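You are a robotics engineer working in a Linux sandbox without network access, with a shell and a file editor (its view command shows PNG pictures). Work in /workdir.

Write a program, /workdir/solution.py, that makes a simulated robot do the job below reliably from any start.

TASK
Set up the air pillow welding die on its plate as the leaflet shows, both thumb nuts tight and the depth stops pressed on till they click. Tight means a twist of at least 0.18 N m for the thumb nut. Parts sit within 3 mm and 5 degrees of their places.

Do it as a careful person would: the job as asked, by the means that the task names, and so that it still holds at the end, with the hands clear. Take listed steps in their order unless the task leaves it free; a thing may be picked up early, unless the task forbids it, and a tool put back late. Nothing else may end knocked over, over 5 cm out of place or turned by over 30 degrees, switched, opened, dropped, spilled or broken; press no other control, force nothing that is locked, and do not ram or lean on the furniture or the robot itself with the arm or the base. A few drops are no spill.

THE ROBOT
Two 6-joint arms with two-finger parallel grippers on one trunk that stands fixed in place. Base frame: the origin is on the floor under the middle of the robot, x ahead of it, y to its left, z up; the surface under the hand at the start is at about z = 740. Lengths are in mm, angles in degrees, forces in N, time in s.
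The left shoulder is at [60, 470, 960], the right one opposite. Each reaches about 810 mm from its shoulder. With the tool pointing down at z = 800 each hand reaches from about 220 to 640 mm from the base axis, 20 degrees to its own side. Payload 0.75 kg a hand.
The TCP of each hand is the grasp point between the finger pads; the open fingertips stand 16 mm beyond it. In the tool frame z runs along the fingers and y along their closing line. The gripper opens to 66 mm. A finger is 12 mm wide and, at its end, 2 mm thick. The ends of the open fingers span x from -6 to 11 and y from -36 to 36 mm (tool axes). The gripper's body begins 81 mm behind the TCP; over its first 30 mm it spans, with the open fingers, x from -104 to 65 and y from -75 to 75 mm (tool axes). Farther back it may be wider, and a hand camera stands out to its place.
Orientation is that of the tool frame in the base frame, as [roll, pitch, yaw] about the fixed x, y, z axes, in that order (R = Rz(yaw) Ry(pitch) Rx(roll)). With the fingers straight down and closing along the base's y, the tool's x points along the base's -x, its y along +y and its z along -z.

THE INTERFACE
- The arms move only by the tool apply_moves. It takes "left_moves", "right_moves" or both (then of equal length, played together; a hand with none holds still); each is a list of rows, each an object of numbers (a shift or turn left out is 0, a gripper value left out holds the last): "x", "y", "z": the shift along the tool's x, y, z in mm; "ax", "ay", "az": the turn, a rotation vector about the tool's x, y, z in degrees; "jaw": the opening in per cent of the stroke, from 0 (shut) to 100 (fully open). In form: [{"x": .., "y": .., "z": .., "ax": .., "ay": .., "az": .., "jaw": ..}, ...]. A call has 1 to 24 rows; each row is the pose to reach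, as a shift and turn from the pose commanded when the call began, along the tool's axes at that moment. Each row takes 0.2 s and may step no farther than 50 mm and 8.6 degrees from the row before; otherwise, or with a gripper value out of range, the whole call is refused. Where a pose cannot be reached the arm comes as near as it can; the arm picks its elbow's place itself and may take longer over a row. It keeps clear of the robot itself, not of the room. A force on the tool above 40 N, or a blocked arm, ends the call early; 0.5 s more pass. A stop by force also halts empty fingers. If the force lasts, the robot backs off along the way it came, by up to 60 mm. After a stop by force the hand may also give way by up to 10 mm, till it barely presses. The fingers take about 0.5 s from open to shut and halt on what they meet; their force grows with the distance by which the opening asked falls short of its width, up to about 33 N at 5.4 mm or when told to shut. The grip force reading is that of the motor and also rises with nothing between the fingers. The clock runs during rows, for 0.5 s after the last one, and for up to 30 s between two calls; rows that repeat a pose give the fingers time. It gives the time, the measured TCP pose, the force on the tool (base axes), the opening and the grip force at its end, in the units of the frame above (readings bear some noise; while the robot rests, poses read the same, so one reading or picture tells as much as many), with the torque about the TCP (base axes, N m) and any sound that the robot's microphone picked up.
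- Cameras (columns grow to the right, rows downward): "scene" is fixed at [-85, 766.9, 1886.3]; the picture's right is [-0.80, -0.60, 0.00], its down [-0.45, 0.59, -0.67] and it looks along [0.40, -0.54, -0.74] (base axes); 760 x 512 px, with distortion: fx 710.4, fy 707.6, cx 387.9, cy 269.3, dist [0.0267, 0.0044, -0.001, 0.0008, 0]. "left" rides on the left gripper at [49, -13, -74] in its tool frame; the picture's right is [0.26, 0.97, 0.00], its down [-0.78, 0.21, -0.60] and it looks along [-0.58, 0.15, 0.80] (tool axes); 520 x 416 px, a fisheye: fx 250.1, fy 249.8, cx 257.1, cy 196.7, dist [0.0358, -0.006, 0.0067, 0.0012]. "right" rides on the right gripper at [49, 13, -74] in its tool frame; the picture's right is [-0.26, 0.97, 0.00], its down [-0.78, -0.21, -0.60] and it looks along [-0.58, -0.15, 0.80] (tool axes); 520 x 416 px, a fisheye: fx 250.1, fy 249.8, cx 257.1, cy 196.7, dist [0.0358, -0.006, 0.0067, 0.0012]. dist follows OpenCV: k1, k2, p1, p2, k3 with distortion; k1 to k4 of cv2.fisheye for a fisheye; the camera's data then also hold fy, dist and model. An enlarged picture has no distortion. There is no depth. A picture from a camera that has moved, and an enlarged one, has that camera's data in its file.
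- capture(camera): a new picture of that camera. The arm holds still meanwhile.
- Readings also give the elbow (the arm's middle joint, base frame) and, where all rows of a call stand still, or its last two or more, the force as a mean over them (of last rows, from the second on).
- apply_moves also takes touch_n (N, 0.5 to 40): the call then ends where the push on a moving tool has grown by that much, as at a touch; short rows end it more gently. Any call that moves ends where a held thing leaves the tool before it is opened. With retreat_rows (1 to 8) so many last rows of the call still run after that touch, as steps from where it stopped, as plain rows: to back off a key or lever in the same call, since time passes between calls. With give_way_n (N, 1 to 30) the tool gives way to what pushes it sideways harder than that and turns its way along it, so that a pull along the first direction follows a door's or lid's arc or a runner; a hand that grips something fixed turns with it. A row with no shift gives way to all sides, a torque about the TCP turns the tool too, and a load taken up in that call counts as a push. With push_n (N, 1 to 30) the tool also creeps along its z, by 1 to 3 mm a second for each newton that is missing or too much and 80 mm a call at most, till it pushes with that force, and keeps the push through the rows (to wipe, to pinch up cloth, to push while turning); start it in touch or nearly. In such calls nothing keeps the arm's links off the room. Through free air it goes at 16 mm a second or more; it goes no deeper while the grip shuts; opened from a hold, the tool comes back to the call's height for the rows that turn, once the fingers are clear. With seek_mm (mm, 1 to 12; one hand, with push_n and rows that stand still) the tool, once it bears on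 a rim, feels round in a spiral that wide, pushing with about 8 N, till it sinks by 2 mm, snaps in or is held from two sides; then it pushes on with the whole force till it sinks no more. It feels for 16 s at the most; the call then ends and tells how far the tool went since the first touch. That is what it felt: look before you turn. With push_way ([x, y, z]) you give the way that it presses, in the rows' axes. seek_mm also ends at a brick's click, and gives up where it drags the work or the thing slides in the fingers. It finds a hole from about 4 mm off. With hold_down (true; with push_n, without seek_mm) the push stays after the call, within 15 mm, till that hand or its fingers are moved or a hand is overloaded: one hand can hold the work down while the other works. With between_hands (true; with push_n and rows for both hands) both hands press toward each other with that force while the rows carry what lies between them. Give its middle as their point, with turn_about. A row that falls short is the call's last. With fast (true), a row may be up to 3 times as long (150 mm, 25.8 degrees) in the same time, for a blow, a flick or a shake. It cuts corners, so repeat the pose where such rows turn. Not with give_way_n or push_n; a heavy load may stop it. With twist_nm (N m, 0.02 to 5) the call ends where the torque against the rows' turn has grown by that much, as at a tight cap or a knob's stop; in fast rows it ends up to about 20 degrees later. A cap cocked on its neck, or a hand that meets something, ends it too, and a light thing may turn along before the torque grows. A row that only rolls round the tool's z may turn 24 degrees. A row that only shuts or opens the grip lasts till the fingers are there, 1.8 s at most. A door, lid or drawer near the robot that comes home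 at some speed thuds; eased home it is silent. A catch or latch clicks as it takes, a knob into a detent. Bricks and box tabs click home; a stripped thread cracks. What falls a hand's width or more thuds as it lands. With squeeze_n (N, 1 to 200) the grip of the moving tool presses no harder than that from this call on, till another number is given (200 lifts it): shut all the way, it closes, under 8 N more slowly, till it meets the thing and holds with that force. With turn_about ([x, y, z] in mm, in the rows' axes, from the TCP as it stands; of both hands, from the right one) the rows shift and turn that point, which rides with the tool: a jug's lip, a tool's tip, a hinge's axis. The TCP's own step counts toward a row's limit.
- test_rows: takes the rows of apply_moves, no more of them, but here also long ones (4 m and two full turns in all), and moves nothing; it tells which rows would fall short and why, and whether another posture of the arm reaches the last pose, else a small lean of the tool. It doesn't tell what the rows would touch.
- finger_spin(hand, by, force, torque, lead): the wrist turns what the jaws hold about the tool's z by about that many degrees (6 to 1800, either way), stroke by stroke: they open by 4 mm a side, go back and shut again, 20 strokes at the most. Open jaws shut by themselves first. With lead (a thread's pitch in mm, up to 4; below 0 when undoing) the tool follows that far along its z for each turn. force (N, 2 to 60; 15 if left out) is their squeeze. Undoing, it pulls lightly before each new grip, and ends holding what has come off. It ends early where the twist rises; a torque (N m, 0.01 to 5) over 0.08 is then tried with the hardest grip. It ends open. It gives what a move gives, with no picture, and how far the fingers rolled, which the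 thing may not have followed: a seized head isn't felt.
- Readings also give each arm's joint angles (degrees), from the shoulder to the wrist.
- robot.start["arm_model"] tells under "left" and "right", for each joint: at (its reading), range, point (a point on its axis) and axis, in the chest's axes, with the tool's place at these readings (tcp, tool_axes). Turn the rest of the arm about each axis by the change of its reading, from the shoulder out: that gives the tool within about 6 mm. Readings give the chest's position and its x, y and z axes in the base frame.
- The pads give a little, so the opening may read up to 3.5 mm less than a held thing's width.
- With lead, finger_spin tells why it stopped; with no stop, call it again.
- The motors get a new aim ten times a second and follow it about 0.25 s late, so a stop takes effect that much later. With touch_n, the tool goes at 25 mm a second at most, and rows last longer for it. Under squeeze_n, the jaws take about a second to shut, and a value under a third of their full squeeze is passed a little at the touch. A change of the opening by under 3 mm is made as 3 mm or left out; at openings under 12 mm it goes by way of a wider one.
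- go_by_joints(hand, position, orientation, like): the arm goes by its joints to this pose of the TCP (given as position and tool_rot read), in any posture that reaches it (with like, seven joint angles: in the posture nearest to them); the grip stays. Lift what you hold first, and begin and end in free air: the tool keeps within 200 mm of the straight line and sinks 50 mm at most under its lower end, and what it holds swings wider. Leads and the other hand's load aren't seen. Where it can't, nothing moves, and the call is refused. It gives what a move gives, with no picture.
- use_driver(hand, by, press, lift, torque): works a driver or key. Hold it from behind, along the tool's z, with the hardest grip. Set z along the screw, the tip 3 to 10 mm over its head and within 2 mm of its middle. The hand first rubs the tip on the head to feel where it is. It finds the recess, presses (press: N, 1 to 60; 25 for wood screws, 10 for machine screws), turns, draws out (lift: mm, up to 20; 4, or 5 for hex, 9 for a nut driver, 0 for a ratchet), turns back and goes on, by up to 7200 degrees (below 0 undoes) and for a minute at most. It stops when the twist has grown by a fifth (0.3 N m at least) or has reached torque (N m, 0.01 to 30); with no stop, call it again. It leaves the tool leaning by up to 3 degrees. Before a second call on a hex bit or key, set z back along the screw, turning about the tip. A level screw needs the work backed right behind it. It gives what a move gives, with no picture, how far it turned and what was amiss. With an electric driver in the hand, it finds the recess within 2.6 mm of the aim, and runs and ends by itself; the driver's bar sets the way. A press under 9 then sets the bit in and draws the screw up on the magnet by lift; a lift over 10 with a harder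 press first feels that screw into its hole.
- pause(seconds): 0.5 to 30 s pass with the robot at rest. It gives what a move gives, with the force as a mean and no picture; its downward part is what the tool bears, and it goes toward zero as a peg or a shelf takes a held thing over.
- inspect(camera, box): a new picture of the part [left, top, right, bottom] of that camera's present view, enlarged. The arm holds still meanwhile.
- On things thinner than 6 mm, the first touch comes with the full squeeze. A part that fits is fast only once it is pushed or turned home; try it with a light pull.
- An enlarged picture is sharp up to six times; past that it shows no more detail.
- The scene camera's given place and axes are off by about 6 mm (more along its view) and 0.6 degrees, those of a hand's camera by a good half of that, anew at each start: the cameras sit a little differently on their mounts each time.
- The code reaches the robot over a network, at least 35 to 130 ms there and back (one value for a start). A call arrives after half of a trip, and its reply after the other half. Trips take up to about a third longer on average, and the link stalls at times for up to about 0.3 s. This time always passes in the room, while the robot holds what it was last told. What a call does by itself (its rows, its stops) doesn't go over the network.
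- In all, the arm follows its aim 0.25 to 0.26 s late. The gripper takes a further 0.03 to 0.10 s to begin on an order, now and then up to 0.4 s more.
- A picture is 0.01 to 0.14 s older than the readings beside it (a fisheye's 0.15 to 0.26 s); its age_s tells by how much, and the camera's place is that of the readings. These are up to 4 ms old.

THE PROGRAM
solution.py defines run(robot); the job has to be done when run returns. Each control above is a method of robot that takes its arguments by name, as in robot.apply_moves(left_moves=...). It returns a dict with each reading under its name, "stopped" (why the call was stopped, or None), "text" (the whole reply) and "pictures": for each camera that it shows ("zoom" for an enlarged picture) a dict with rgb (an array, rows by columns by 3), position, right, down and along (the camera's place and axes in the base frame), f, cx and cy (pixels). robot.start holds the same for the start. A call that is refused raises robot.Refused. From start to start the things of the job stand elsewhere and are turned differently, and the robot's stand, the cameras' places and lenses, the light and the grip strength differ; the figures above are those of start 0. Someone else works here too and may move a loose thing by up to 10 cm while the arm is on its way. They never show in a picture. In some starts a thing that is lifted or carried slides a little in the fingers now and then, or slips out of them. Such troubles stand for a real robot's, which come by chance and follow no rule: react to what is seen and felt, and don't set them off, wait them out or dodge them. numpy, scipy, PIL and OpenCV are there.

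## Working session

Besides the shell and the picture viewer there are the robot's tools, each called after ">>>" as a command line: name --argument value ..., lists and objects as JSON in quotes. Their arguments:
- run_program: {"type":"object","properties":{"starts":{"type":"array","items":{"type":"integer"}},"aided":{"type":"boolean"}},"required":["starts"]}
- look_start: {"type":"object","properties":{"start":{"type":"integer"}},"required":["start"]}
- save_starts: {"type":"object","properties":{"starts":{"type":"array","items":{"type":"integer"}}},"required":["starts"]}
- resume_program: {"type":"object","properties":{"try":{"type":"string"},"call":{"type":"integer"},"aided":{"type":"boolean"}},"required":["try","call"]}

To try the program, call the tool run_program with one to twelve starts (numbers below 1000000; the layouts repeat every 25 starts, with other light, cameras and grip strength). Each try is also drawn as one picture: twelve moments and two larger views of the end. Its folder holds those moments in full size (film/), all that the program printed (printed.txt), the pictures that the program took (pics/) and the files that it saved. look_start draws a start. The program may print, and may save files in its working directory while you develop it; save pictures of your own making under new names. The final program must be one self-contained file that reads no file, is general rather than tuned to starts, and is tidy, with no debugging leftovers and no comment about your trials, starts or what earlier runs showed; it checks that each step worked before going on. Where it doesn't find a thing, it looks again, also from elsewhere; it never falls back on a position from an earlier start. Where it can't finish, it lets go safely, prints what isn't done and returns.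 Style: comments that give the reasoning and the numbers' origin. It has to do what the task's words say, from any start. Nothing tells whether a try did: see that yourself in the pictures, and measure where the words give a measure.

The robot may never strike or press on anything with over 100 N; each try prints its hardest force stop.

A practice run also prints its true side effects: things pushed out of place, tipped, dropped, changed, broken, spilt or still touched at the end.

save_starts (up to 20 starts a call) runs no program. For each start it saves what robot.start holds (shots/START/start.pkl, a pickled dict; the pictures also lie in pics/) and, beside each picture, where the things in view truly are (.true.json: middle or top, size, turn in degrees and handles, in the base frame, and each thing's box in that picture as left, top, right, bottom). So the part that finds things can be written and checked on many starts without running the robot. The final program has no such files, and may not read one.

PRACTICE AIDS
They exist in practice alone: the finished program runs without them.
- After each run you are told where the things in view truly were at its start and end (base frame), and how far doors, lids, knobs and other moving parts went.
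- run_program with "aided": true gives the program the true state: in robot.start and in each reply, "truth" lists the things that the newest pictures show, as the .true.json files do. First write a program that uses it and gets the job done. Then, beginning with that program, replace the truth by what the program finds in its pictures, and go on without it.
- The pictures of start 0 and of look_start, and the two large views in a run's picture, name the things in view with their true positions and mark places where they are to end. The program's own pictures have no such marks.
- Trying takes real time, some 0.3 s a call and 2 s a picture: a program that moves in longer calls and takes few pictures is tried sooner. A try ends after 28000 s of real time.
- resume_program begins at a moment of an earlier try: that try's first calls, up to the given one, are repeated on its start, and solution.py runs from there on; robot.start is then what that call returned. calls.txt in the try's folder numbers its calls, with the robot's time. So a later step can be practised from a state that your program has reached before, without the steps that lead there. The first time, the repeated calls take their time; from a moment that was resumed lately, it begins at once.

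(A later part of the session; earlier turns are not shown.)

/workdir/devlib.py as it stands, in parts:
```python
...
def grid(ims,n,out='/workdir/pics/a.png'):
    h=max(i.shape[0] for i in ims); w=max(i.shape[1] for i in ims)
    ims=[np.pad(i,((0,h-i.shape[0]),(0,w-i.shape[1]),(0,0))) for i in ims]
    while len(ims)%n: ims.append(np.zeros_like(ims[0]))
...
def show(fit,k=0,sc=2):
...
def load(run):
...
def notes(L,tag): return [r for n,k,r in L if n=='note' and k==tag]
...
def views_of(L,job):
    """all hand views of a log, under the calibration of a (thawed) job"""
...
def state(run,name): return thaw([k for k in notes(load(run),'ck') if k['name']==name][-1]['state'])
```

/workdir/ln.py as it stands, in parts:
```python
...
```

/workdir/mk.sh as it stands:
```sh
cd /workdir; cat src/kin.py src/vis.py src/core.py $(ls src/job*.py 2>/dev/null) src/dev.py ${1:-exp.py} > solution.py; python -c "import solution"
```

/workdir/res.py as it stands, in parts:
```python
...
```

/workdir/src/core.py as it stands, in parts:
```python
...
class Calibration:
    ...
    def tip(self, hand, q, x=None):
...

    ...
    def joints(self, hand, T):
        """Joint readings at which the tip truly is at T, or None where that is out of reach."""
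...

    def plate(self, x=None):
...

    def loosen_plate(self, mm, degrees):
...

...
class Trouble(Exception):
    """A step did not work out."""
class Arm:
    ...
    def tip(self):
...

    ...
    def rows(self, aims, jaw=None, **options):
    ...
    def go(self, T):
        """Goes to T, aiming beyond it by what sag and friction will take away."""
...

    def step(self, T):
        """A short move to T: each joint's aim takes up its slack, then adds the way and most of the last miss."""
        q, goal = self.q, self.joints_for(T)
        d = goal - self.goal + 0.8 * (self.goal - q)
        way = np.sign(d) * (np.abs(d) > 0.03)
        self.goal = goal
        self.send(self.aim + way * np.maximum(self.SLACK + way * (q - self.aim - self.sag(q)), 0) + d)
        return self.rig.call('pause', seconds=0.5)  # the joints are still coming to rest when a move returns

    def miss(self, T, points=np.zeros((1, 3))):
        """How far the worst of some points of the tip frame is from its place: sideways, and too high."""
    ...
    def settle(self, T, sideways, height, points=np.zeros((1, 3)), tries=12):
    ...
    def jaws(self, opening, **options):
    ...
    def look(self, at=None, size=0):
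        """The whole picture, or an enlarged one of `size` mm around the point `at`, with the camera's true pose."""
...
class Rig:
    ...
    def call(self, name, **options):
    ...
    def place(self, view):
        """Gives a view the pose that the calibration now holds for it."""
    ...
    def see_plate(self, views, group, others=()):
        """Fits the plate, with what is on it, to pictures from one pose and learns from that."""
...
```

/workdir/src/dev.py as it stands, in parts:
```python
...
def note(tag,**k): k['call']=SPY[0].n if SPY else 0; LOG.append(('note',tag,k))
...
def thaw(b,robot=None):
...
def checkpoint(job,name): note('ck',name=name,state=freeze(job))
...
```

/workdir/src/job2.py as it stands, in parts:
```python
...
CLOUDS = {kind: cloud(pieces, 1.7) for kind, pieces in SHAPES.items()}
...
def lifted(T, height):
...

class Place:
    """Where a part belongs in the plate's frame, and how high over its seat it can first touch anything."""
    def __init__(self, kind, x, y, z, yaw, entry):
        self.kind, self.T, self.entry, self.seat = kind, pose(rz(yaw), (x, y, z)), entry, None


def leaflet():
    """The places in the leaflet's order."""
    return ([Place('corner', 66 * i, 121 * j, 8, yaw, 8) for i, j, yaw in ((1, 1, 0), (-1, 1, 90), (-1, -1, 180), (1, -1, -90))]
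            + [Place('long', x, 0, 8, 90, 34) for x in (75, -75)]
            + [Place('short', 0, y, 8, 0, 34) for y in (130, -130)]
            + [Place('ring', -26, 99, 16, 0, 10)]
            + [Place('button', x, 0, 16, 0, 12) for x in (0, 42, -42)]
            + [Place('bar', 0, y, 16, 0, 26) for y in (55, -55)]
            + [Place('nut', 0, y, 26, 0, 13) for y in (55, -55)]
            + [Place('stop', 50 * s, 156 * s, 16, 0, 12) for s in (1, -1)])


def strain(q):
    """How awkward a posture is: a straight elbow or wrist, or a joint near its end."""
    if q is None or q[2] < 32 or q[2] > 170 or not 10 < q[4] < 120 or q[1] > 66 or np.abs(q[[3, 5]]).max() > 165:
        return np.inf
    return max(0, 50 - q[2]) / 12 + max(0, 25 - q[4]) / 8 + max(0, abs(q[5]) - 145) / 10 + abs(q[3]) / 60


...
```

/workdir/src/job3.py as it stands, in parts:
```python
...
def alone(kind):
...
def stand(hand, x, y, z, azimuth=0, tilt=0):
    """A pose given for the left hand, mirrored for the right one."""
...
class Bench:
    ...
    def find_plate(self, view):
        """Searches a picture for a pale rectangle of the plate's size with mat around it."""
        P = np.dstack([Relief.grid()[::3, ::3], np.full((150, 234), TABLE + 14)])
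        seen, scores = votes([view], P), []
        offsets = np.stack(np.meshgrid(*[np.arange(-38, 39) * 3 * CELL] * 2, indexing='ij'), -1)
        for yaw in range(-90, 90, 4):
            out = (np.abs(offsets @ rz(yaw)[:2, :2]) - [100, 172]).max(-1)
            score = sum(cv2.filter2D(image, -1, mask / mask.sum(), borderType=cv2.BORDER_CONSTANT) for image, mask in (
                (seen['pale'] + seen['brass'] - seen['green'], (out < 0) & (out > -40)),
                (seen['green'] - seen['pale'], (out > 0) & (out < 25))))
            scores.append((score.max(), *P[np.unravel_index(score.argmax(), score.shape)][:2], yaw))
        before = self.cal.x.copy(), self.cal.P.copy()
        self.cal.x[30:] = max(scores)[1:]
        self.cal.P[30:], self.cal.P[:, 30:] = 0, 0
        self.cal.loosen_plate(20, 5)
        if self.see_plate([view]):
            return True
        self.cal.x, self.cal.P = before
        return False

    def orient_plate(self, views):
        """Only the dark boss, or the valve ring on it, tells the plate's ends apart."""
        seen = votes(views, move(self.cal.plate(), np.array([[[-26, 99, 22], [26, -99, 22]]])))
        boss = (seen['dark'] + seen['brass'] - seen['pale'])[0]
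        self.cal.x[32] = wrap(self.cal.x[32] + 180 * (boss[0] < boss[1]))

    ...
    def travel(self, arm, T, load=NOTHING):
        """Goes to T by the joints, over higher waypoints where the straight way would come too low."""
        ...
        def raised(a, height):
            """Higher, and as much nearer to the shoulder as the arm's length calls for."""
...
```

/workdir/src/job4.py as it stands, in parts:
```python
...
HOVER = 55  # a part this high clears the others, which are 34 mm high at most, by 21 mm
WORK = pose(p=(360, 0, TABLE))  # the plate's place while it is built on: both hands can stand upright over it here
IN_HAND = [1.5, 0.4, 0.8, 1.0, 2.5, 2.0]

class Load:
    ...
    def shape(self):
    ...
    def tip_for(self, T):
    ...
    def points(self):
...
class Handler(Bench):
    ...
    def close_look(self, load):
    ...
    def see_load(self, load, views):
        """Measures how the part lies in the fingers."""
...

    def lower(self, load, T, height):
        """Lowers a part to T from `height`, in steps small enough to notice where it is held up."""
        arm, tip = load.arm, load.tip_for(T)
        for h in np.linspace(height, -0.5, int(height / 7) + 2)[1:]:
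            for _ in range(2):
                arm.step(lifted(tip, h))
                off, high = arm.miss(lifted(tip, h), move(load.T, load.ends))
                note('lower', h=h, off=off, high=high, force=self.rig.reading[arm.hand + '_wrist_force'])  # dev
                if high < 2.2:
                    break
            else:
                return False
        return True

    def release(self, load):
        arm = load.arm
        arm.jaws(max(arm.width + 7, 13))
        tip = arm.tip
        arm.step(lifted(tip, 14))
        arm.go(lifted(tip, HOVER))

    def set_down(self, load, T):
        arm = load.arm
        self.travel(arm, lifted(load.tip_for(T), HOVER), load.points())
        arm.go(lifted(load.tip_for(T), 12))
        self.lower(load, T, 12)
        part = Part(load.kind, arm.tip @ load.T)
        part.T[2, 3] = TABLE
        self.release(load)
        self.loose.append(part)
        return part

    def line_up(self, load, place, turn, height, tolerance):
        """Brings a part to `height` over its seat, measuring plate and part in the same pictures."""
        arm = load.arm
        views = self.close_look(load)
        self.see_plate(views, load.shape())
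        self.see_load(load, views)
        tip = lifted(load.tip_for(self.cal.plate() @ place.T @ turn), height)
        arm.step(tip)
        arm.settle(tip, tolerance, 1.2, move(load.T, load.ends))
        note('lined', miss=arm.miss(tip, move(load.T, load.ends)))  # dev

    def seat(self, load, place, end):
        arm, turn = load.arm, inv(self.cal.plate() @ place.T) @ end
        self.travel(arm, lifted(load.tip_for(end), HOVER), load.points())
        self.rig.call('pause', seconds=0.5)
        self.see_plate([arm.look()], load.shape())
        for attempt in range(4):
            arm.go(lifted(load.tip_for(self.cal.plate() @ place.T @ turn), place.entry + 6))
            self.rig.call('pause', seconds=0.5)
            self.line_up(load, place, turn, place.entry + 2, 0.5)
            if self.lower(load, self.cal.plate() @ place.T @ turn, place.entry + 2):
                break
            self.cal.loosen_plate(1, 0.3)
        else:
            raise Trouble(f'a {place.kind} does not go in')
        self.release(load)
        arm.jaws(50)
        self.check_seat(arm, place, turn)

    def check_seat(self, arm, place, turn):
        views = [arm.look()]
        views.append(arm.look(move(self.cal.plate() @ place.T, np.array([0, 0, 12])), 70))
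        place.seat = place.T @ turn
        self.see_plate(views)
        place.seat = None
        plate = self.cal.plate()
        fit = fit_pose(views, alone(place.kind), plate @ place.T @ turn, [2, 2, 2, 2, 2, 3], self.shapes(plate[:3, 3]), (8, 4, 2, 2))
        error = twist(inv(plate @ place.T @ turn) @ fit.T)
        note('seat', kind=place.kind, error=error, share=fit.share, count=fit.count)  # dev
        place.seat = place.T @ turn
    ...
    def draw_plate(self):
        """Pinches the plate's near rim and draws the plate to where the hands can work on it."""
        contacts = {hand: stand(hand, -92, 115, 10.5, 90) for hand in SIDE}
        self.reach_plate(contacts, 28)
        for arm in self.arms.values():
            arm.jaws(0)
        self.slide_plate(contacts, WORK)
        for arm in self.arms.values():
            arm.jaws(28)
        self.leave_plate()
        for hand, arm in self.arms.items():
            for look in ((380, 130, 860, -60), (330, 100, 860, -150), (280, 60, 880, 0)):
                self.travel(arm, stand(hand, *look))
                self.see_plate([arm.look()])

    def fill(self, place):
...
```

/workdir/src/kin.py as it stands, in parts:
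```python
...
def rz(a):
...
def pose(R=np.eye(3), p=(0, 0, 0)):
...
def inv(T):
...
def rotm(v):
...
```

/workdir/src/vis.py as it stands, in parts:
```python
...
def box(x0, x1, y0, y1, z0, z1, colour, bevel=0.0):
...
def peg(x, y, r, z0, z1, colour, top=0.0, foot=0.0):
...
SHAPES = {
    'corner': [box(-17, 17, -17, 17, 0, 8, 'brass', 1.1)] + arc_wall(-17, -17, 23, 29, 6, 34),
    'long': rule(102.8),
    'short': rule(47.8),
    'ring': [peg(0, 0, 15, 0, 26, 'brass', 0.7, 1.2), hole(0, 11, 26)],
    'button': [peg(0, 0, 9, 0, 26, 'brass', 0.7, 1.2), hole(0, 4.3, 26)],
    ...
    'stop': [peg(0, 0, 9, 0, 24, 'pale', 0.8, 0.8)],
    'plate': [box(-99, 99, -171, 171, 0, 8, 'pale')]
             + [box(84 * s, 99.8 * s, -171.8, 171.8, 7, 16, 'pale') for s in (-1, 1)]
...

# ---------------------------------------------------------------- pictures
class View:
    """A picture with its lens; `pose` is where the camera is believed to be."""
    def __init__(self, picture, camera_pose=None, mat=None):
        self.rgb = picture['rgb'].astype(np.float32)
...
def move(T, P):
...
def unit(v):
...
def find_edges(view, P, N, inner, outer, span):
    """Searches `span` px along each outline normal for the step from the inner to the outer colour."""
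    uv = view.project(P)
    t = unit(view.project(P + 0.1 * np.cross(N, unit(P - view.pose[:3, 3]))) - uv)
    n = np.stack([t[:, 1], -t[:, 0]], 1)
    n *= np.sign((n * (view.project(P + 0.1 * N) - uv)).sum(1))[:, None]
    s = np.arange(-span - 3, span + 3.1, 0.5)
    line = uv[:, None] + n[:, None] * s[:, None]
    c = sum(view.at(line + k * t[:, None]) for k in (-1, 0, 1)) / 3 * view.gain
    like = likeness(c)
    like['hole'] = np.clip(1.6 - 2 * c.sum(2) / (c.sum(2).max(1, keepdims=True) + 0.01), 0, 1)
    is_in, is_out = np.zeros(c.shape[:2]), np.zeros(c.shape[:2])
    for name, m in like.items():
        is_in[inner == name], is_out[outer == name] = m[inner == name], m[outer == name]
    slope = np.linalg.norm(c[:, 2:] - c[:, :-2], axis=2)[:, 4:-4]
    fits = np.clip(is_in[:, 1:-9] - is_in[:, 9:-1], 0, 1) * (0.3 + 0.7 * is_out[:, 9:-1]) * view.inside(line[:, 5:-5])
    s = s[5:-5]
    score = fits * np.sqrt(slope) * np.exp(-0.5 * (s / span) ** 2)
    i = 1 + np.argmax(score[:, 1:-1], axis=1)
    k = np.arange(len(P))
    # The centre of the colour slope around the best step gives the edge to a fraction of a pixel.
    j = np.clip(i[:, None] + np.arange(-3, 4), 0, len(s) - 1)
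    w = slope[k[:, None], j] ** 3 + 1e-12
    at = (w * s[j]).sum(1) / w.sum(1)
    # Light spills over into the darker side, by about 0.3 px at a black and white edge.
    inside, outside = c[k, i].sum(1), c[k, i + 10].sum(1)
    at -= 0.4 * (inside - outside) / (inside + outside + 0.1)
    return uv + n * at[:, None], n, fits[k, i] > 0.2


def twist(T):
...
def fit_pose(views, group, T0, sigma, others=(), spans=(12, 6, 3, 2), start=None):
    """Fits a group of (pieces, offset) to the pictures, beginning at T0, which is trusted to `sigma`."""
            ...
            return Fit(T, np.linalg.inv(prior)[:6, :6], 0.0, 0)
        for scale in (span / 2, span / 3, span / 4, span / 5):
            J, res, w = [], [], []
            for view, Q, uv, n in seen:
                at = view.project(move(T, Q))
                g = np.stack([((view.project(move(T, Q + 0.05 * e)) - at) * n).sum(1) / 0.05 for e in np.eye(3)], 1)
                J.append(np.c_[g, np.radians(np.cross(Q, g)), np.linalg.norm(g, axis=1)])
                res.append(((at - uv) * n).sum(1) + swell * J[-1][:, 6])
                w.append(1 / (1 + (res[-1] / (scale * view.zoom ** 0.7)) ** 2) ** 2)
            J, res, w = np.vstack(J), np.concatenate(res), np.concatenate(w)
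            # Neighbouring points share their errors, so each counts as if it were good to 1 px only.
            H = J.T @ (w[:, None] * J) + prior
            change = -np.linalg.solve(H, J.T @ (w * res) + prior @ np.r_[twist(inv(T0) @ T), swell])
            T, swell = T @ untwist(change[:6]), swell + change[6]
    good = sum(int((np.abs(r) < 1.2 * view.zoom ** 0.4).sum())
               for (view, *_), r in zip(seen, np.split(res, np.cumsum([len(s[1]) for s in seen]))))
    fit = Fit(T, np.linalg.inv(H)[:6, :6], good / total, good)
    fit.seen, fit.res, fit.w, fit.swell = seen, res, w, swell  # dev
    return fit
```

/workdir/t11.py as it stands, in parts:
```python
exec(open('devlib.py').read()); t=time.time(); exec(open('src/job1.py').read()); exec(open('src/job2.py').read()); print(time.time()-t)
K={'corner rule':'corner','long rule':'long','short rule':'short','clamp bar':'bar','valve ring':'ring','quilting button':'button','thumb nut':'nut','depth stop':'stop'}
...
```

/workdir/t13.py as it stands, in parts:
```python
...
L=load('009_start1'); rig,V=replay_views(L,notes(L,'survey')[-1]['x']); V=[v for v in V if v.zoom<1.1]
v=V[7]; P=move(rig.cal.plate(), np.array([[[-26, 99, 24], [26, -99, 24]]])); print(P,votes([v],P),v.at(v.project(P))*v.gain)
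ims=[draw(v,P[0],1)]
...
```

```bash
cd /workdir; python - <<'E'
s=open('src/vis.py').read()
s=s.replace("""    is_in, is_out = np.zeros""","""    # Seen at a grazing angle over the plate, brass mirrors it and is only a little yellower than the plate is.
    blueness = np.log((c[..., 2] + 0.05) / (c[..., 0] + 0.05))
    tinted = expit((blueness.max(1, keepdims=True) - blueness - 0.13) / 0.025) * (outer == 'pale')[:, None]
    like['brass'] = np.maximum(like['brass'], tinted)
    is_in, is_out = np.zeros""")
s=s.replace("'plate': [box(-99, 99, -171, 171, 0, 8, 'pale')]","'plate': [box(-99, 99, -171, 171, 0, 10, 'pale')]")
open('src/vis.py','w').write(s)
E
cat > t19.py <<'E'
exec(open('devlib.py').read())
b=state('016','p1'); L=load('016'); V={v.n:v for v in views_of(L,b)}; ims=[]
for k in notes(L,'shut'):
    for n in [x['call'] for x in notes(L,'load') if k['call']<x['call']<k['call']+14]:
        vs=[V[n-1],V[n]]; tip=vs[0].tip
        f=fit_pose(vs,alone('corner'),tip@k['held'],IN_HAND,[(SHAPES['plate'],b.cal.plate())],(10,5,3,2))
        print(n,twist(inv(tip@k['held'])@f.T),'%.2f'%f.share,f.count,'%.2f'%f.swell, 'in tip',(inv(tip)@f.T)[:3,3]); ims.append(show(f,1,1))
grid(ims[0::2]+ims[1::2],3)
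E
python t19.py
```

```text
275 [ 0.48  0.34 -1.04 -2.31 -0.03 -0.76] 0.81 248 -0.13 in tip [-1.01 -1.4  22.  ]
282 [ 0.2   0.2  -0.02 -2.59 -2.1   0.71] 0.74 233 0.19 in tip [-0.91 -1.7  20.98]
327 [ 2.22 -1.33  0.59 -0.49  0.5  -4.15] 0.93 288 0.03 in tip [-2.91 -1.35 20.62]
334 [ 1.98 -1.33  1.26 -3.17 -1.04 -4.7 ] 0.87 270 -0.02 in tip [-2.75 -1.52 19.96]
438 [ 0.76  0.51 -0.52 -0.01  0.02  2.33] 0.91 284 0.04 in tip [ 0.91 -1.08 23.37]
445 [ 0.78  0.65 -0.51 -0.03 -0.04  2.32] 0.83 255 0.06 in tip [ 0.99 -0.97 23.36]
```

View /workdir/pics/a.png

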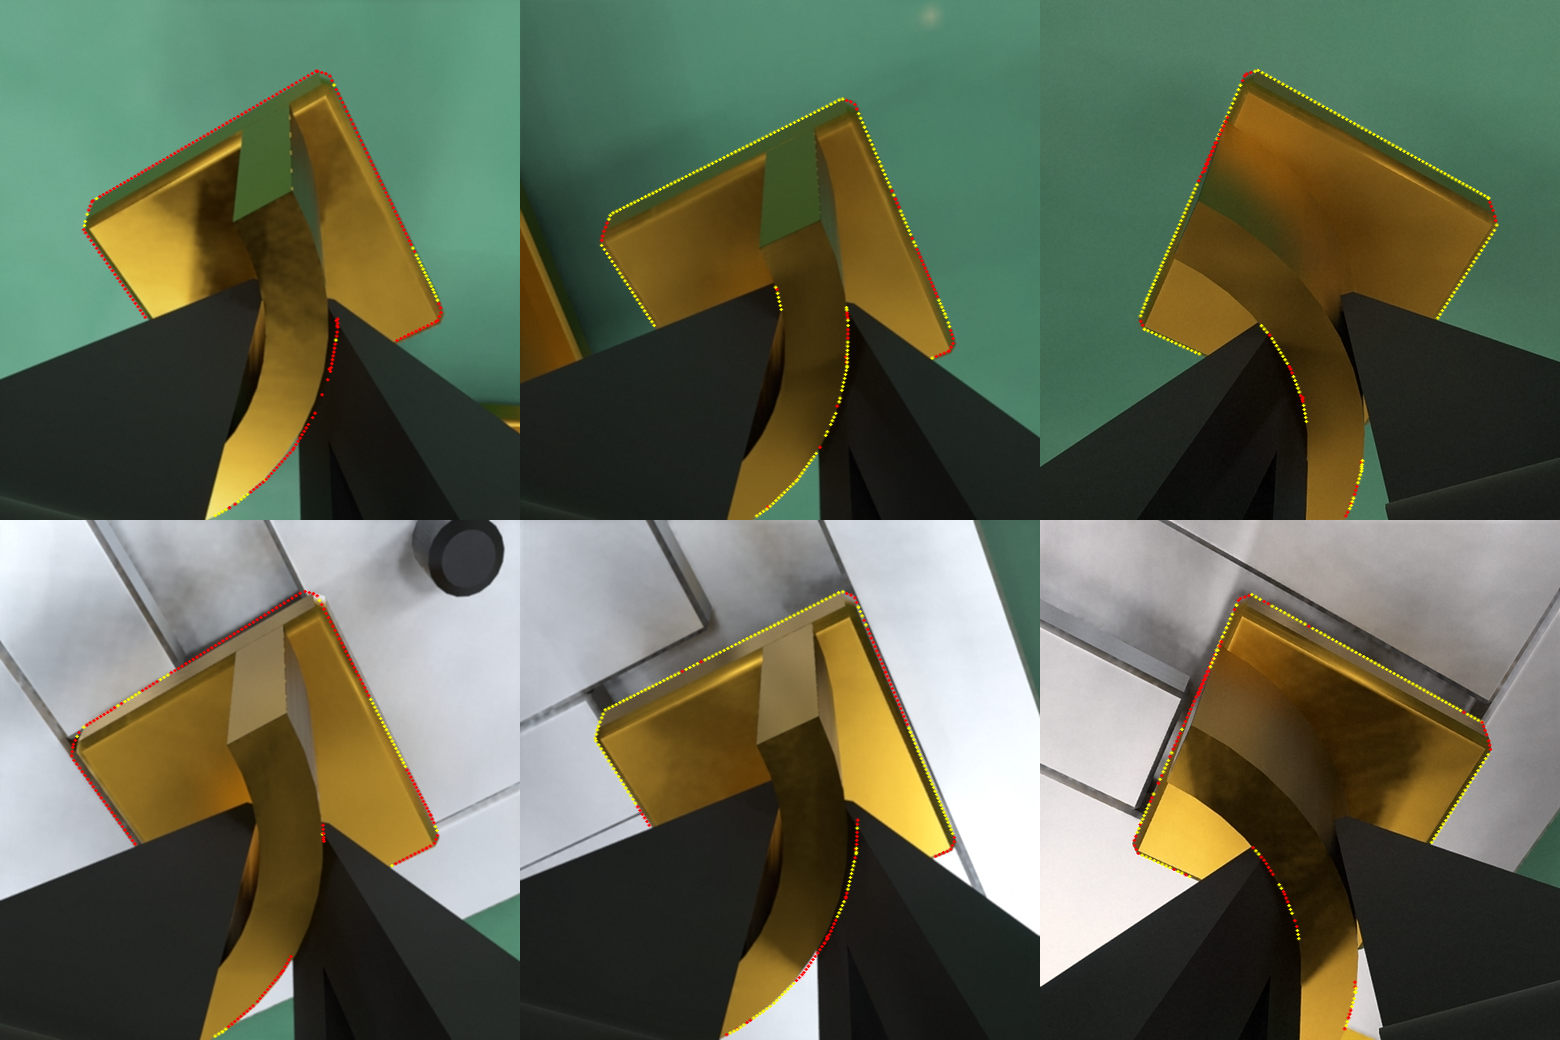

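```bash
cd /workdir; python - <<'E'
s=open('src/vis.py').read()
s=s.replace("w.append(1 / (1 + (res[-1] / (scale * view.zoom ** 0.7)) ** 2) ** 2)","w.append(1 / (view.zoom * (1 + (res[-1] / (scale * view.zoom ** 0.7)) ** 2)) ** 2)")
s=s.replace("so each counts as if it were good to 1 px only.","so each counts as good to 1 px of the whole picture only.")
open('src/vis.py','w').write(s)
s=open('src/job2.py').read()
s=s.replace("66 * i, 121 * j, 8, yaw, 8)","66 * i, 121 * j, 10, yaw, 6)").replace("Place('long', x, 0, 8, 90, 34)","Place('long', x, 0, 10, 90, 34)").replace("Place('short', 0, y, 8, 0, 34)","Place('short', 0, y, 10, 0, 34)")
s=s.replace("Place('bar', 0, y, 16, 0, 26)","Place('bar', 0, y, 18, 0, 26)").replace("Place('nut', 0, y, 26, 0, 13)","Place('nut', 0, y, 28, 0, 11)")
open('src/job2.py','w').write(s)
s=open('src/job4.py').read()
s=s.replace("stand(hand, -92, 115, 10.5, 90)","stand(hand, -92, 115, 11.5, 90)").replace("IN_HAND = [1.5, 0.4, 0.8, 1.0, 2.5, 2.0]","IN_HAND = [1.5, 0.6, 0.8, 0.8, 0.8, 3.0]")
open('src/job4.py','w').write(s)
E
python t19.py
cat > exp.py <<'E'

def trial(b,load,place,end,offs):
    arm, turn = load.arm, inv(b.cal.plate() @ place.T) @ end
    b.travel(arm, lifted(load.tip_for(end), HOVER), load.points()); b.rig.call('pause', seconds=0.5)
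    b.see_plate([arm.look()], load.shape())
    for o in offs:
        arm.go(lifted(load.tip_for(b.cal.plate() @ place.T @ turn), place.entry + 6)); b.rig.call('pause', seconds=0.5)
        views = b.close_look(load); b.see_plate(views, load.shape()); b.see_load(load, views)
        goal=b.cal.plate() @ place.T @ turn
        tip = pose(p=(*o,place.entry+2))@load.tip_for(goal); arm.step(tip); arm.settle(tip,0.9,1.2)
        d0=twist(inv(goal)@arm.tip@load.T); t0=b.rig.reading['time_s']
        r=arm.rows([arm.aim],push_n=4,seek_mm=3,push_way=(-arm.tip[2,:3]).tolist())
        d1=twist(inv(goal)@arm.tip@load.T)
        note('seek',d0=d0,d1=d1,t=r['time_s']-t0,f=r[arm.hand+'_wrist_force'],txt=r['text'].split('\n')[-1][:200])
        arm.aim=arm.goal=arm.q; 
        if o is not offs[-1]:
            tip=arm.tip; arm.go(lifted(tip,6)); arm.go(lifted(tip,14))
    arm.go(arm.tip); b.release(load); arm.jaws(50); b.check_seat(arm,place,turn)
def exp(robot):
    b=thaw(STATE,robot); b.places=leaflet()
    for i,pl in enumerate(b.places[:4]):
        offs=[[(1.5,0),(0,-1.5),(0,0)],[(-1.5,1.5),(0,0)],[(2,0),(0,2),(0,0)],[(0,0)]][i]
        b.seat=lambda load,place,end: trial(b,load,place,end,offs)
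        while pl.seat is None: b.fill(pl)
        del b.seat; checkpoint(b,f'p{i}')
E
python res.py 016 drawn
```

```text
275 [ 0.29  0.48 -0.53 -0.18  0.53 -0.42] 0.80 257 -0.14 in tip [-0.78 -1.43 21.48]
282 [ 0.12  0.25 -0.04 -0.56 -0.22  0.28] 0.69 223 0.10 in tip [-0.82 -1.71 21.  ]
327 [ 2.17 -1.31  0.62 -0.47  0.56 -4.06] 0.92 286 0.00 in tip [-2.86 -1.37 20.6 ]
334 [ 1.9  -1.26  0.82 -0.42  0.81 -4.01] 0.83 274 -0.04 in tip [-2.63 -1.53 20.4 ]
438 [ 0.72  0.56 -0.39 -0.08 -0.05  2.33] 0.90 282 0.03 in tip [ 0.97 -1.08 23.24]
445 [ 0.74  0.68 -0.4  -0.05 -0.09  2.34] 0.83 255 0.05 in tip [ 1.04 -0.98 23.25]
016_start1 260 31262
```

>>> resume_program --try "016_start1" --call 260

```text
start 1: the program ran to its end; ended at 606 s after 191 calls; force stops 0; side effects: none; picture: runs/017_start1/film.png
truly, at the start (base frame, mm): die plate middle [555.0, 0.0, 759.0], turned -90.0 degrees; corner rule middle [383.0, 369.0, 757.0], turned -58.0 degrees; corner rule middle [537.0, 356.0, 757.0], turned 14.0 degrees; corner rule middle [446.0, -384.0, 757.0], turned -87.0 degrees; corner rule middle [543.0, -428.0, 757.0], turned 66.0 degrees; long rule middle [571.0, 236.0, 757.0], turned -3.0 degrees; short rule middle [424.0, -213.0, 757.0], turned 1.0 degrees; clamp bar middle [450.0, -274.0, 745.0], turned -69.0 degrees; long rule middle [503.0, 298.0, 757.0], turned -1.0 degrees; short rule middle [612.0, -227.0, 757.0], turned 6.0 degrees; clamp bar middle [525.0, -335.0, 745.0], turned -90.0 degrees; valve ring middle [557.0, 446.0, 753.0], turned -114.0 degrees; quilting button middle [474.0, 426.0, 753.0], turned -88.0 degrees; quilting button middle [695.0, 145.0, 753.0], turned -86.0 degrees; quilting button middle [618.0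, -289.0, 753.0], turned -123.0 degrees; thumb nut middle [682.0, 340.0, 747.0], turned -123.0 degrees
truly, at the end (base frame, mm): die plate middle [361.0, -3.0, 759.0], turned -90.0 degrees; corner rule middle [295.0, 117.0, 767.0], turned 90.0 degrees; corner rule middle [427.0, -120.0, 771.0], turned -90.0 degrees; corner rule middle [295.0, -124.0, 771.0], turned -178.0 degrees; long rule middle [571.0, 236.0, 757.0], turned -3.0 degrees; short rule middle [424.0, -213.0, 757.0], turned 1.0 degrees; clamp bar middle [450.0, -274.0, 745.0], turned -69.0 degrees; long rule middle [503.0, 298.0, 757.0], turned -1.0 degrees; short rule middle [612.0, -227.0, 757.0], turned 6.0 degrees; clamp bar middle [525.0, -335.0, 745.0], turned -90.0 degrees; valve ring middle [557.0, 446.0, 753.0], turned -114.0 degrees; quilting button middle [474.0, 426.0, 753.0], turned -88.0 degrees; quilting button middle [695.0, 145.0, 753.0], turned -86.0 degrees; quilting button middle [618.0, -289.0, 753.0], turned -123.0 degrees; thumb nut middle [682.0, 340.0, 747.0], turned -123.0 degrees; depth stop middle [685.0, 292.0, 752.0], turned -97.0 degrees
```

```bash
cd /workdir; python ln.py 017 seek,load,seat,plate | cut -c1-330
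```

```text
275 load kind=corner d=[ 0.2 0.6 -0.6 -0.3 0.5 -0.3] share=0.79 count=249 cov=[0.25 0.15 0.61 0.39 0.5  0.23] width=6.40
278 plate share=0.96 count=123 x=[359.9   0.2   0.7]
282 plate share=0.88 count=140 x=[359.8  -0.1   0.6]
282 load kind=corner d=[ 0.3 0.9 -0.4 0.1 0.2 -0.1] share=0.64 count=207 cov=[0.24 0.15 0.6  0.43 0.45 0.27] width=6.40
287 seek d0=[ 1.3 -0. 8.7 0. 0.1 -0.1] d1=[ 7. -5.7 6.7 -1.3 -1.7 0.6] t=18.40 f=(0.80 0.60 5.90) txt=chest axes: [[1.0, 0.0, 0.0001], [0.0, 1.0, 0.0], [-0.0001, 0.0, 1.0]]
293 plate share=0.88 count=138 x=[359.8  -0.3   0.6]
293 load kind=corner d=[-0.4 1.5 -0.3 0.4 0.5 -0. ] share=0.78 count=255 cov=[0.24 0.15 0.6  0.39 0.47 0.24] width=6.40
296 apply_moves STOPPED stopped in row 1 (left hand): it sank and bears again, or is held from two sides; the commanded pose is now the measured one
296 seek d0=[ 0.4 -1.6 7.6 -0.1 -0.2 -0.1] d1=[-1.1 1. -1.6 -0.7 -0. -0.6] t=11.50 f=(2.40 -2.10 0.80) txt=stopped in row 1 (left hand): it sank and bears again, or is held from two sides; the commanded pose is now the measured one
302 plate share=0.90 count=139 x=[359.8  -0.4   0.6]
302 load kind=corner d=[ 0.3 0.8 -0.2 0.1 0.3 0.2] share=0.70 count=224 cov=[0.23 0.15 0.59 0.36 0.43 0.23] width=6.40
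305 seek d0=[ 0.6 -0.2 8.3 0. -0. 0.3] d1=[ 0.6 0.2 -1.9 -1.6 0.4 -2.1] t=18.00 f=(1.40 -10.40 6.70) txt=chest axes: [[1.0, 0.0, 0.0003], [0.0, 1.0, 0.0001], [-0.0003, -0.0001, 1.0]]
313 plate share=0.85 count=187 x=[359.8  -0.4   0.6]
313 seat kind=corner error=[ 0.1 0.4 1.9 -2.5 -2.9 -1. ] share=0.64 count=177
327 load kind=corner d=[-0. 0.7 -0.7 -0.6 0.9 0.7] share=0.91 count=289 cov=[0.24 0.15 0.6  0.33 0.44 0.23] width=6.40
330 plate share=1.00 count=118 x=[359.8  -0.4   0.6]
334 plate share=0.81 count=114 x=[359.8  -0.4   0.6]
334 load kind=corner d=[-0. 0.8 -0.6 -0.5 0.5 0.5] share=0.87 count=277 cov=[0.25 0.16 0.62 0.37 0.48 0.26] width=6.40
339 seek d0=[ 2.3 1.3 8.1 0.2 -0.2 0.2] d1=[-2. -2.2 6.2 -0.8 1.3 0.6] t=18.20 f=(-2.20 3.80 7.50) txt=chest axes: [[1.0, 0.0, 0.0001], [0.0, 1.0, 0.0], [-0.0001, 0.0, 1.0]]
345 plate share=0.84 count=113 x=[359.8  -0.4   0.6]
345 load kind=corner d=[ 0.7 0.1 -0.3 -0.9 -0.1 0.7] share=0.88 count=279 cov=[0.21 0.13 0.52 0.31 0.39 0.25] width=6.40
348 seek d0=[ 0.2 0.6 7.1 0.1 -0.2 -0. ] d1=[-0.4 0. -1.7 0.5 -0.7 -0.4] t=18.00 f=(-6.30 8.50 7.40) txt=chest axes: [[1.0, 0.0, 0.0001], [0.0, 1.0, 0.0], [-0.0001, 0.0, 1.0]]
356 plate share=0.71 count=178 x=[359.8  -0.3   0.6]
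356 seat kind=corner error=[ 0. -0.3 1.3 -1.9 -2.9 0.6] share=0.80 count=229
371 load kind=corner d=[ 0.6 0.7 -0.4 -0.2 0. 0.6] share=0.93 count=269 cov=[0.12 0.21 0.54 0.34 0.32 0.22] width=6.40
374 plate share=0.91 count=125 x=[359.9  -0.3   0.6]
378 plate share=0.89 count=135 x=[359.9  -0.3   0.6]
378 load kind=corner d=[ 0.7 0.7 -0.4 -0.2 -0.1 0.7] share=0.84 count=250 cov=[0.13 0.23 0.58 0.36 0.34 0.25] width=6.40
383 seek d0=[-2.3 -0.6 7.2 -0. 0.1 -0. ] d1=[-5.4 -5.9 6.5 -2.6 1.8 0.3] t=18.20 f=(3.10 5.80 8.40) txt=chest axes: [[1.0, 0.0, 0.0001], [0.0, 1.0, 0.0], [-0.0001, 0.0, 1.0]]
389 plate share=0.91 count=140 x=[359.9  -0.3   0.6]
389 load kind=corner d=[ 0.6 0.6 -0.4 -0.1 0.1 0.5] share=0.90 count=260 cov=[0.13 0.22 0.58 0.37 0.34 0.25] width=6.40
394 seek d0=[ 0.3 -2.9 6.9 -0.2 0. 0.2] d1=[-2.9 -6.7 6.3 -2.2 1.3 -0.4] t=18.30 f=(3.60 6.00 8.50) txt=chest axes: [[1.0, 0.0, 0.0001], [0.0, 1.0, -0.0001], [-0.0001, 0.0001, 1.0]]
400 plate share=0.90 count=136 x=[359.9  -0.3   0.6]
400 load kind=corner d=[ 0.6 0.7 -0.3 -0.1 0.2 0.6] share=0.86 count=248 cov=[0.13 0.22 0.58 0.38 0.35 0.25] width=6.40
403 seek d0=[-0.3 -0.5 7.8 0.1 0.2 0.2] d1=[-1.9 -0.5 6.3 0.3 0. -1.1] t=17.40 f=(-3.50 -9.30 4.60) txt=chest axes: [[1.0, 0.0, 0.0], [0.0, 1.0, 0.0], [0.0, 0.0, 1.0]]
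411 plate share=0.77 count=179 x=[359.9  -0.3   0.6]
411 seat kind=corner error=[ 1.2 0. 0.8 -1.4 3.5 1. ] share=0.31 count=79
429 load kind=corner d=[ 0.3 -0.2 -0.3 -0.1 0.1 0.3] share=0.90 count=275 cov=[0.12 0.21 0.56 0.38 0.32 0.22] width=6.20
432 plate share=0.95 count=112 x=[359.9  -0.2   0.6]
436 plate share=0.95 count=107 x=[359.8  -0.2   0.6]
436 load kind=corner d=[ 0.4 -0.2 -0.2 0.1 0.1 0.3] share=0.75 count=232 cov=[0.15 0.21 0.57 0.42 0.38 0.27] width=6.20
443 seek d0=[ 0.3 -0.6 7.2 -0.2 -0. -0. ] d1=[-7.7 0.8 6.9 1.5 1.1 -1.1] t=18.20 f=(-8.00 -10.20 8.50) txt=chest axes: [[1.0, 0.0, 0.0001], [0.0, 1.0, 0.0], [-0.0001, 0.0, 1.0]]
451 plate share=0.93 count=145 x=[359.8  -0.2   0.6]
451 seat kind=corner error=[ 0.9 -0.3 2.1 -1.4 0. -0. ] share=0.44 count=113
```

```bash
cd /workdir; python - <<'E'
s=open('src/core.py').read()
s=s.replace("def step(self, T):","def step(self, T, gain=0.8):").replace("d = goal - self.goal + 0.8 * (self.goal - q)","d = goal - self.goal + gain * (self.goal - q)")
open('src/core.py','w').write(s)
s=open('src/job2.py').read()
a=s.index("class Place:"); b=s.index("def strain")
s=s[:a]+'''def leaning(edge, angle, shift, height):
    """A part tipped by `angle` towards a point of its lower edge, which is shifted that way and raised."""
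    edge = np.r_[edge, 0.0]
    way = unit(edge)
    return pose(p=edge + shift * way + [0, 0, height]) @ pose(rotm(angle * np.cross([0, 0, 1], way))) @ pose(p=-edge)


def way_in(kind, side=1):
    """Poses over the seat by which a part goes in, each with the gain at which the arm holds to it.

    Pockets and channel are 6 mm deep, square-edged and only 1 mm wider than the feet. So a foot comes in
    tipped and 2.5 mm short, dips its low edge in, is slid against the wall and then set level. A rule
    does the same lengthwise first, to get between the corners' walls.
    """
    if kind == 'corner':
        return [(leaning((17, 17), *step), gain) for step, gain in (
            ((8, -3.2, 10), 0.8), ((8, -3.2, 2.5), 0.8), ((8, 2.5, 2.5), 0.8), ((3, 2.5, 1.5), 0.3), ((0, 2, -1), 0.3))]
    if kind in ('long', 'short'):
        half = CLOUDS[kind][:, 0].max()
        pitch = np.degrees(4.5 / half)
        return ([(leaning((half, 0), *step), 0.8) for step in ((pitch, -3, 38), (pitch, -3, 29.5), (pitch, 2, 29.5), (0, 1.5, 26))]
                + [(leaning((0, 8 * side), *step), gain) for step, gain in (
                    ((6, -2.5, 18), 0.5), ((12, -2.5, 10), 0.8), ((12, -2.5, 3), 0.8), ((12, 2, 3), 0.8),
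                    ((5, 2, 2), 0.3), ((0, 1.5, -1), 0.3))])
    heights = {'ring': (13, 6, -1), 'button': (15, 8, -1), 'stop': (15, 8, 3), 'bar': (29, 23, 16, 9, 3, -1), 'nut': (14, 9)}
    return [(pose(p=(0, 0, h)), 0.8 if h == heights[kind][0] else 0.5) for h in heights[kind]]


class Place:
    """Where a part belongs in the plate's frame, and how the part lies there once it is in."""
    def __init__(self, kind, x, y, z, yaw=0):
        self.kind, self.T, self.seat = kind, pose(rz(yaw), (x, y, z)), None


def leaflet():
    """The places in the leaflet's order."""
    return ([Place('corner', 66 * i, 121 * j, 10, yaw) for i, j, yaw in ((1, 1, 0), (-1, 1, 90), (-1, -1, 180), (1, -1, -90))]
            + [Place('long', 75 * s, 0, 10, -90 * s) for s in (1, -1)]
            + [Place('short', 0, 130 * s, 10, 90 - 90 * s) for s in (1, -1)]
            + [Place('ring', -26, 99, 16)]
            + [Place('button', x, 0, 16) for x in (0, 42, -42)]
            + [Place('bar', 0, y, 18) for y in (55, -55)]
            + [Place('nut', 0, y, 28) for y in (55, -55)]
            + [Place('stop', 50 * s, 156 * s, 16) for s in (1, -1)])


'''+s[b:]
open('src/job2.py','w').write(s)

s=open('src/job4.py').read()
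a=s.index("    def lower(self"); b=s.index("    def release(")
s=s[:a]+'''    def lower(self, load, steps):
        """Takes a part through poses; False where it stays more than 2.5 mm above one of them."""
        arm = load.arm
        for T, gain in steps:
            for _ in range(2):
                arm.step(load.tip_for(T), gain)
                high = arm.miss(load.tip_for(T), move(load.T, load.ends))[1]
                note('lower', d=twist(inv(T) @ arm.tip @ load.T), high=high, force=self.rig.reading[arm.hand + '_wrist_force'])  # dev
                if high < 2.5:
                    break
            else:
                return False
        return True

'''+s[b:]
s=s.replace("self.lower(load, T, 12)","self.lower(load, [(lifted(T, 6), 0.8), (lifted(T, -0.5), 0.8)])")
a=s.index("    def line_up(self"); b=s.index("        self.release(load)\n        arm.jaws(50)")
s=s[:a]+'''    def seat(self, load, place, end):
        arm, turn = load.arm, inv(self.cal.plate() @ place.T) @ end

        def steps():
            ways = [[(self.cal.plate() @ place.T @ T @ turn, gain) for T, gain in way_in(place.kind, side)] for side in (1, -1)]
            return min(ways, key=lambda way: max(strain(self.cal.joints(arm.hand, load.tip_for(T))) for T, _ in way))

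        self.travel(arm, lifted(load.tip_for(end), HOVER), load.points())
        self.rig.call('pause', seconds=0.5)
        self.see_plate([arm.look()], load.shape())
        for attempt in range(4):
            arm.go(lifted(load.tip_for(steps()[0][0]), 3))
            self.rig.call('pause', seconds=0.5)
            views = self.close_look(load)
            self.see_plate(views, load.shape())
            self.see_load(load, views)
            way = steps()
            tip = load.tip_for(way[0][0])
            arm.step(tip)
            arm.settle(tip, 1.0 if len(way) > 4 and place.kind != 'bar' else 0.5, 1.2, move(load.T, load.ends))
            note('lined', d=twist(inv(way[0][0]) @ arm.tip @ load.T))  # dev
            if self.lower(load, way[1:]):
                break
            self.cal.loosen_plate(1, 0.3)
        else:
            raise Trouble(f'a {place.kind} does not go in')
        arm.go(arm.tip)
'''+s[b:]
open('src/job4.py','w').write(s)
E
cat > exp.py <<'E'

def exp(robot):
    b=thaw(STATE,robot); b.places=leaflet()
    for i,pl in enumerate(b.places[:10]):
        while pl.seat is None: b.fill(pl)
        checkpoint(b,f'p{i}')
E
python res.py 016 drawn
```

```text
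016_start1 260 31262
```

>>> resume_program --try "016_start1" --call 260

```text
start 1: the program ran to its end; ended at 437 s after 161 calls; force stops 0; side effects: pd corner3 is still touched; picture: runs/018_start1/film.png
truly, at the start (base frame, mm): die plate middle [555.0, 0.0, 759.0], turned -90.0 degrees; corner rule middle [383.0, 369.0, 757.0], turned -58.0 degrees; corner rule middle [537.0, 356.0, 757.0], turned 14.0 degrees; corner rule middle [446.0, -384.0, 757.0], turned -87.0 degrees; corner rule middle [543.0, -428.0, 757.0], turned 66.0 degrees; long rule middle [571.0, 236.0, 757.0], turned -3.0 degrees; short rule middle [424.0, -213.0, 757.0], turned 1.0 degrees; clamp bar middle [450.0, -274.0, 745.0], turned -69.0 degrees; long rule middle [503.0, 298.0, 757.0], turned -1.0 degrees; short rule middle [612.0, -227.0, 757.0], turned 6.0 degrees; clamp bar middle [525.0, -335.0, 745.0], turned -90.0 degrees; valve ring middle [557.0, 446.0, 753.0], turned -114.0 degrees; quilting button middle [474.0, 426.0, 753.0], turned -88.0 degrees; quilting button middle [695.0, 145.0, 753.0], turned -86.0 degrees; quilting button middle [618.0, -289.0, 753.0], turned -123.0 degrees; thumb nut middle [682.0, 340.0, 747.0], turned -123.0 degrees
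truly, at the end (base frame, mm): die plate middle [361.0, -3.0, 759.0], turned -90.0 degrees; corner rule middle [427.0, 118.0, 767.0], turned 0.0 degrees; corner rule middle [294.0, 118.0, 767.0], turned 90.0 degrees; corner rule middle [446.0, -384.0, 757.0], turned -87.0 degrees; corner rule middle [297.0, -121.0, 774.0], turned 180.0 degrees; long rule middle [571.0, 236.0, 757.0], turned -3.0 degrees; short rule middle [424.0, -213.0, 757.0], turned 1.0 degrees; clamp bar middle [450.0, -274.0, 745.0], turned -69.0 degrees; long rule middle [503.0, 298.0, 757.0], turned -1.0 degrees; short rule middle [612.0, -227.0, 757.0], turned 6.0 degrees; clamp bar middle [525.0, -335.0, 745.0], turned -90.0 degrees; valve ring middle [557.0, 446.0, 753.0], turned -114.0 degrees; quilting button middle [474.0, 426.0, 753.0], turned -88.0 degrees; quilting button middle [695.0, 145.0, 753.0], turned -86.0 degrees; quilting button middle [618.0, -289.0, 753.0], turned -123.0 degrees; thumb nut middle [682.0, 340.0, 747.0], turned -123.0 degrees
Traceback (most recent call last):
  File "solution.py", line 1261, in run
    try: exp(Spy(robot,RESUME_CALL))
         ~~~^^^^^^^^^^^^^^^^^^^^^^^^
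  File "solution.py", line 1272, in exp
    while pl.seat is None: b.fill(pl)
                           ~~~~~~^^^^
  File "solution.py", line 1225, in fill
    self.seat(load, place, carry.end)
    ~~~~~~~~~^^^^^^^^^^^^^^^^^^^^^^^^
  File "solution.py", line 1093, in seat
    raise Trouble(f'a {place.kind} does not go in')
<run_path>.Trouble: a corner does not go in
```

```bash
cd /workdir; python ln.py 018 plan,lined,lower,seat | cut -c1-130
```

```text
260 plan kind=corner cost=0.00 hand=left tilt=0 relay=False
286 lined d=[-0.1 0.3 -0.5 0.1 0.1 -0.1]
288 lower d=[ 0.3 -0.3 0.1 -0.1 -0.2 -0. ] high=0.06 force=(0.60 -0.10 2.80)
290 lower d=[-2.8 -1.1 -1.1 0.2 0.4 -0.2] high=-0.70 force=(-8.90 7.10 1.40)
292 lower d=[-1.8 -1.1 -2. 0. 0.3 -0.1] high=-1.89 force=(8.70 -7.30 -4.70)
294 lower d=[-1.2 -1.2 -0.2 0.2 -0. 0. ] high=-0.21 force=(-0.70 0.80 5.20)
302 seat kind=corner error=[ 0.2 0.9 1.9 -0.4 -1.7 -0.9] share=0.82 count=191
302 plan kind=corner cost=0.00 hand=left tilt=0 relay=False
329 lined d=[-0.6 -0.6 0.2 0. -0.1 -0.1]
331 lower d=[ 0.4 -1.2 -0.3 -0.2 -0. 0.3] high=-0.20 force=(-0.40 0.00 6.80)
333 lower d=[-2.1 -1. 0.1 -0.2 0.5 -0.2] high=0.41 force=(7.40 -7.50 -5.40)
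335 lower d=[-2. -0.6 -0.5 0. 0.6 -0.2] high=-0.41 force=(-4.00 5.20 1.00)
337 lower d=[-1.4 -0.1 0.1 -0. 0.3 -0.3] high=0.14 force=(-4.20 5.40 2.30)
345 seat kind=corner error=[ 0.4 1.1 1.5 -0.5 -1.7 -1. ] share=0.82 count=187
345 plan kind=corner cost=0.09 hand=right tilt=0 relay=False
373 lined d=[ 0.8 0.4 -0.6 0.1 -0.2 0. ]
375 lower d=[-1. -1.7 4.5 -0.3 0.2 0.1] high=4.73 force=(0.40 -2.10 12.30)
377 lower d=[-1.2 -1.8 4.3 -0.3 0.3 0.1] high=4.55 force=(-2.20 -3.40 17.60)
385 lined d=[ 0.4 0.1 -1. -0. -0.1 0. ]
387 lower d=[-0.9 -0.9 3.4 -0.3 0.2 -0.1] high=3.59 force=(-2.70 -4.10 9.90)
389 lower d=[-1.4 -1.5 3.4 -0.3 0.2 -0.1] high=3.68 force=(-5.70 -7.50 16.20)
399 lined d=[ 0.3 -0.4 0.1 -0. -0.1 0.1]
401 lower d=[-0.7 -2.2 3.3 -0.4 0.1 0.2] high=3.60 force=(-2.10 -4.10 10.80)
403 lower d=[-0.8 -2.2 3.3 -0.4 0.2 0.2] high=3.60 force=(-0.60 -0.90 14.00)
417 lined d=[ 0.3 0.5 -0.3 0.1 -0.1 0.1]
419 lower d=[-1. -0.9 3.4 -0.1 0.2 0. ] high=3.54 force=(-0.70 -0.90 13.70)
421 lower d=[-1. -1. 3.3 -0.2 0.2 0. ] high=3.46 force=(-3.10 -5.00 13.80)
```

```bash
cd /workdir; python - <<'E'
s=open('src/vis.py').read()
a=s.index("    'plate': [box"); b=s.index("}\n\n\n# ---------------------------------------------------------------- pictures")
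s=s[:a]+"""    # The plate's outer sides mirror the mat, so they count as green.
    'plate': [box(-99, 99, -171, 171, 0, 10, 'pale')]
             + [box(83.5 * s, 99.8 * s, -171.8, 171.8, 9, 18, 'pale') for s in (-1, 1)]
             + [box(-90, 90, 138.5 * s, 171.8 * s, 9, 18, 'pale') for s in (-1, 1)]
             + [box(99.8 * s, 100 * s, -172, 172, 0, 17.8, 'green') for s in (-1, 1)]
             + [box(-100, 100, 171.8 * s, 172 * s, 0, 17.8, 'green') for s in (-1, 1)]
             + [box(-66.5, 66.5, -103.5, 103.5, 9, 18, 'pale'), box(-48.5, 48.5, -121.5, 121.5, 9, 18, 'pale')]
             + [peg(x, y, 3, 17, 26, 'dark', 1.4) for x in (-45, 45) for y in (-55, 55)]
             + [peg(x, 0, 4, 17, 30, 'dark', 1.3) for x in (-42, 0, 42)]
             + [peg(50 * s, 156 * s, 4, 17, 30, 'dark', 1.3) for s in (-1, 1)]
             + [peg(-26, 99, 10.6, 17, 28, 'dark', 1.3)]
             + [peg(0, y, 4, 17, 39, 'pale', 1.2) for y in (-55, 55)],
"""+s[b:]
open('src/vis.py','w').write(s)
s=open('src/job2.py').read()
s=s.replace("Place('ring', -26, 99, 16)","Place('ring', -26, 99, 18)").replace("Place('button', x, 0, 16)","Place('button', x, 0, 18)").replace("156 * s, 16)","156 * s, 18)")
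s=s.replace("are 6 mm deep","are 8 mm deep")
s=s.replace("((8, -3.2, 10), 0.8), ((8, -3.2, 2.5), 0.8), ((8, 2.5, 2.5), 0.8), ((3, 2.5, 1.5), 0.3), ((0, 2, -1), 0.3))","((8, -3.2, 12), 0.8), ((8, -3.2, 4.5), 0.8), ((8, 2.5, 4.5), 0.8), ((3, 2, 3), 0.3), ((0, 1, -1), 0.3))")
s=s.replace("""((6, -2.5, 18), 0.5), ((12, -2.5, 10), 0.8), ((12, -2.5, 3), 0.8), ((12, 2, 3), 0.8),
                    ((5, 2, 2), 0.3), ((0, 1.5, -1), 0.3))])""","""((6, -2.5, 19), 0.5), ((12, -2.5, 12), 0.8), ((12, -2.5, 5), 0.8), ((12, 2, 5), 0.8),
                    ((5, 2, 3), 0.3), ((0, 1, -1), 0.3))])""")
open('src/job2.py','w').write(s)
s=open('src/job4.py').read()
s=s.replace("stand(hand, -92, 115, 11.5, 90)","stand(hand, -92, 115, 12, 90)")
open('src/job4.py','w').write(s)
s=open('src/job3.py').read()
s=s.replace("TABLE + 14)])","TABLE + 16)])").replace("[[[-26, 99, 22], [26, -99, 22]]]","[[[-26, 99, 24], [26, -99, 24]]]")
open('src/job3.py','w').write(s)
E
cat > exp.py <<'E'

def exp(robot):
    b=thaw(STATE,robot); b.places=leaflet(); b.cal.x[[14,29]]+=2
    for i,pl in enumerate(b.places[:14]):
        while pl.seat is None: b.fill(pl)
        checkpoint(b,f'p{i}')
E
python res.py 016 drawn
```

```text
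016_start1 260 31262
```

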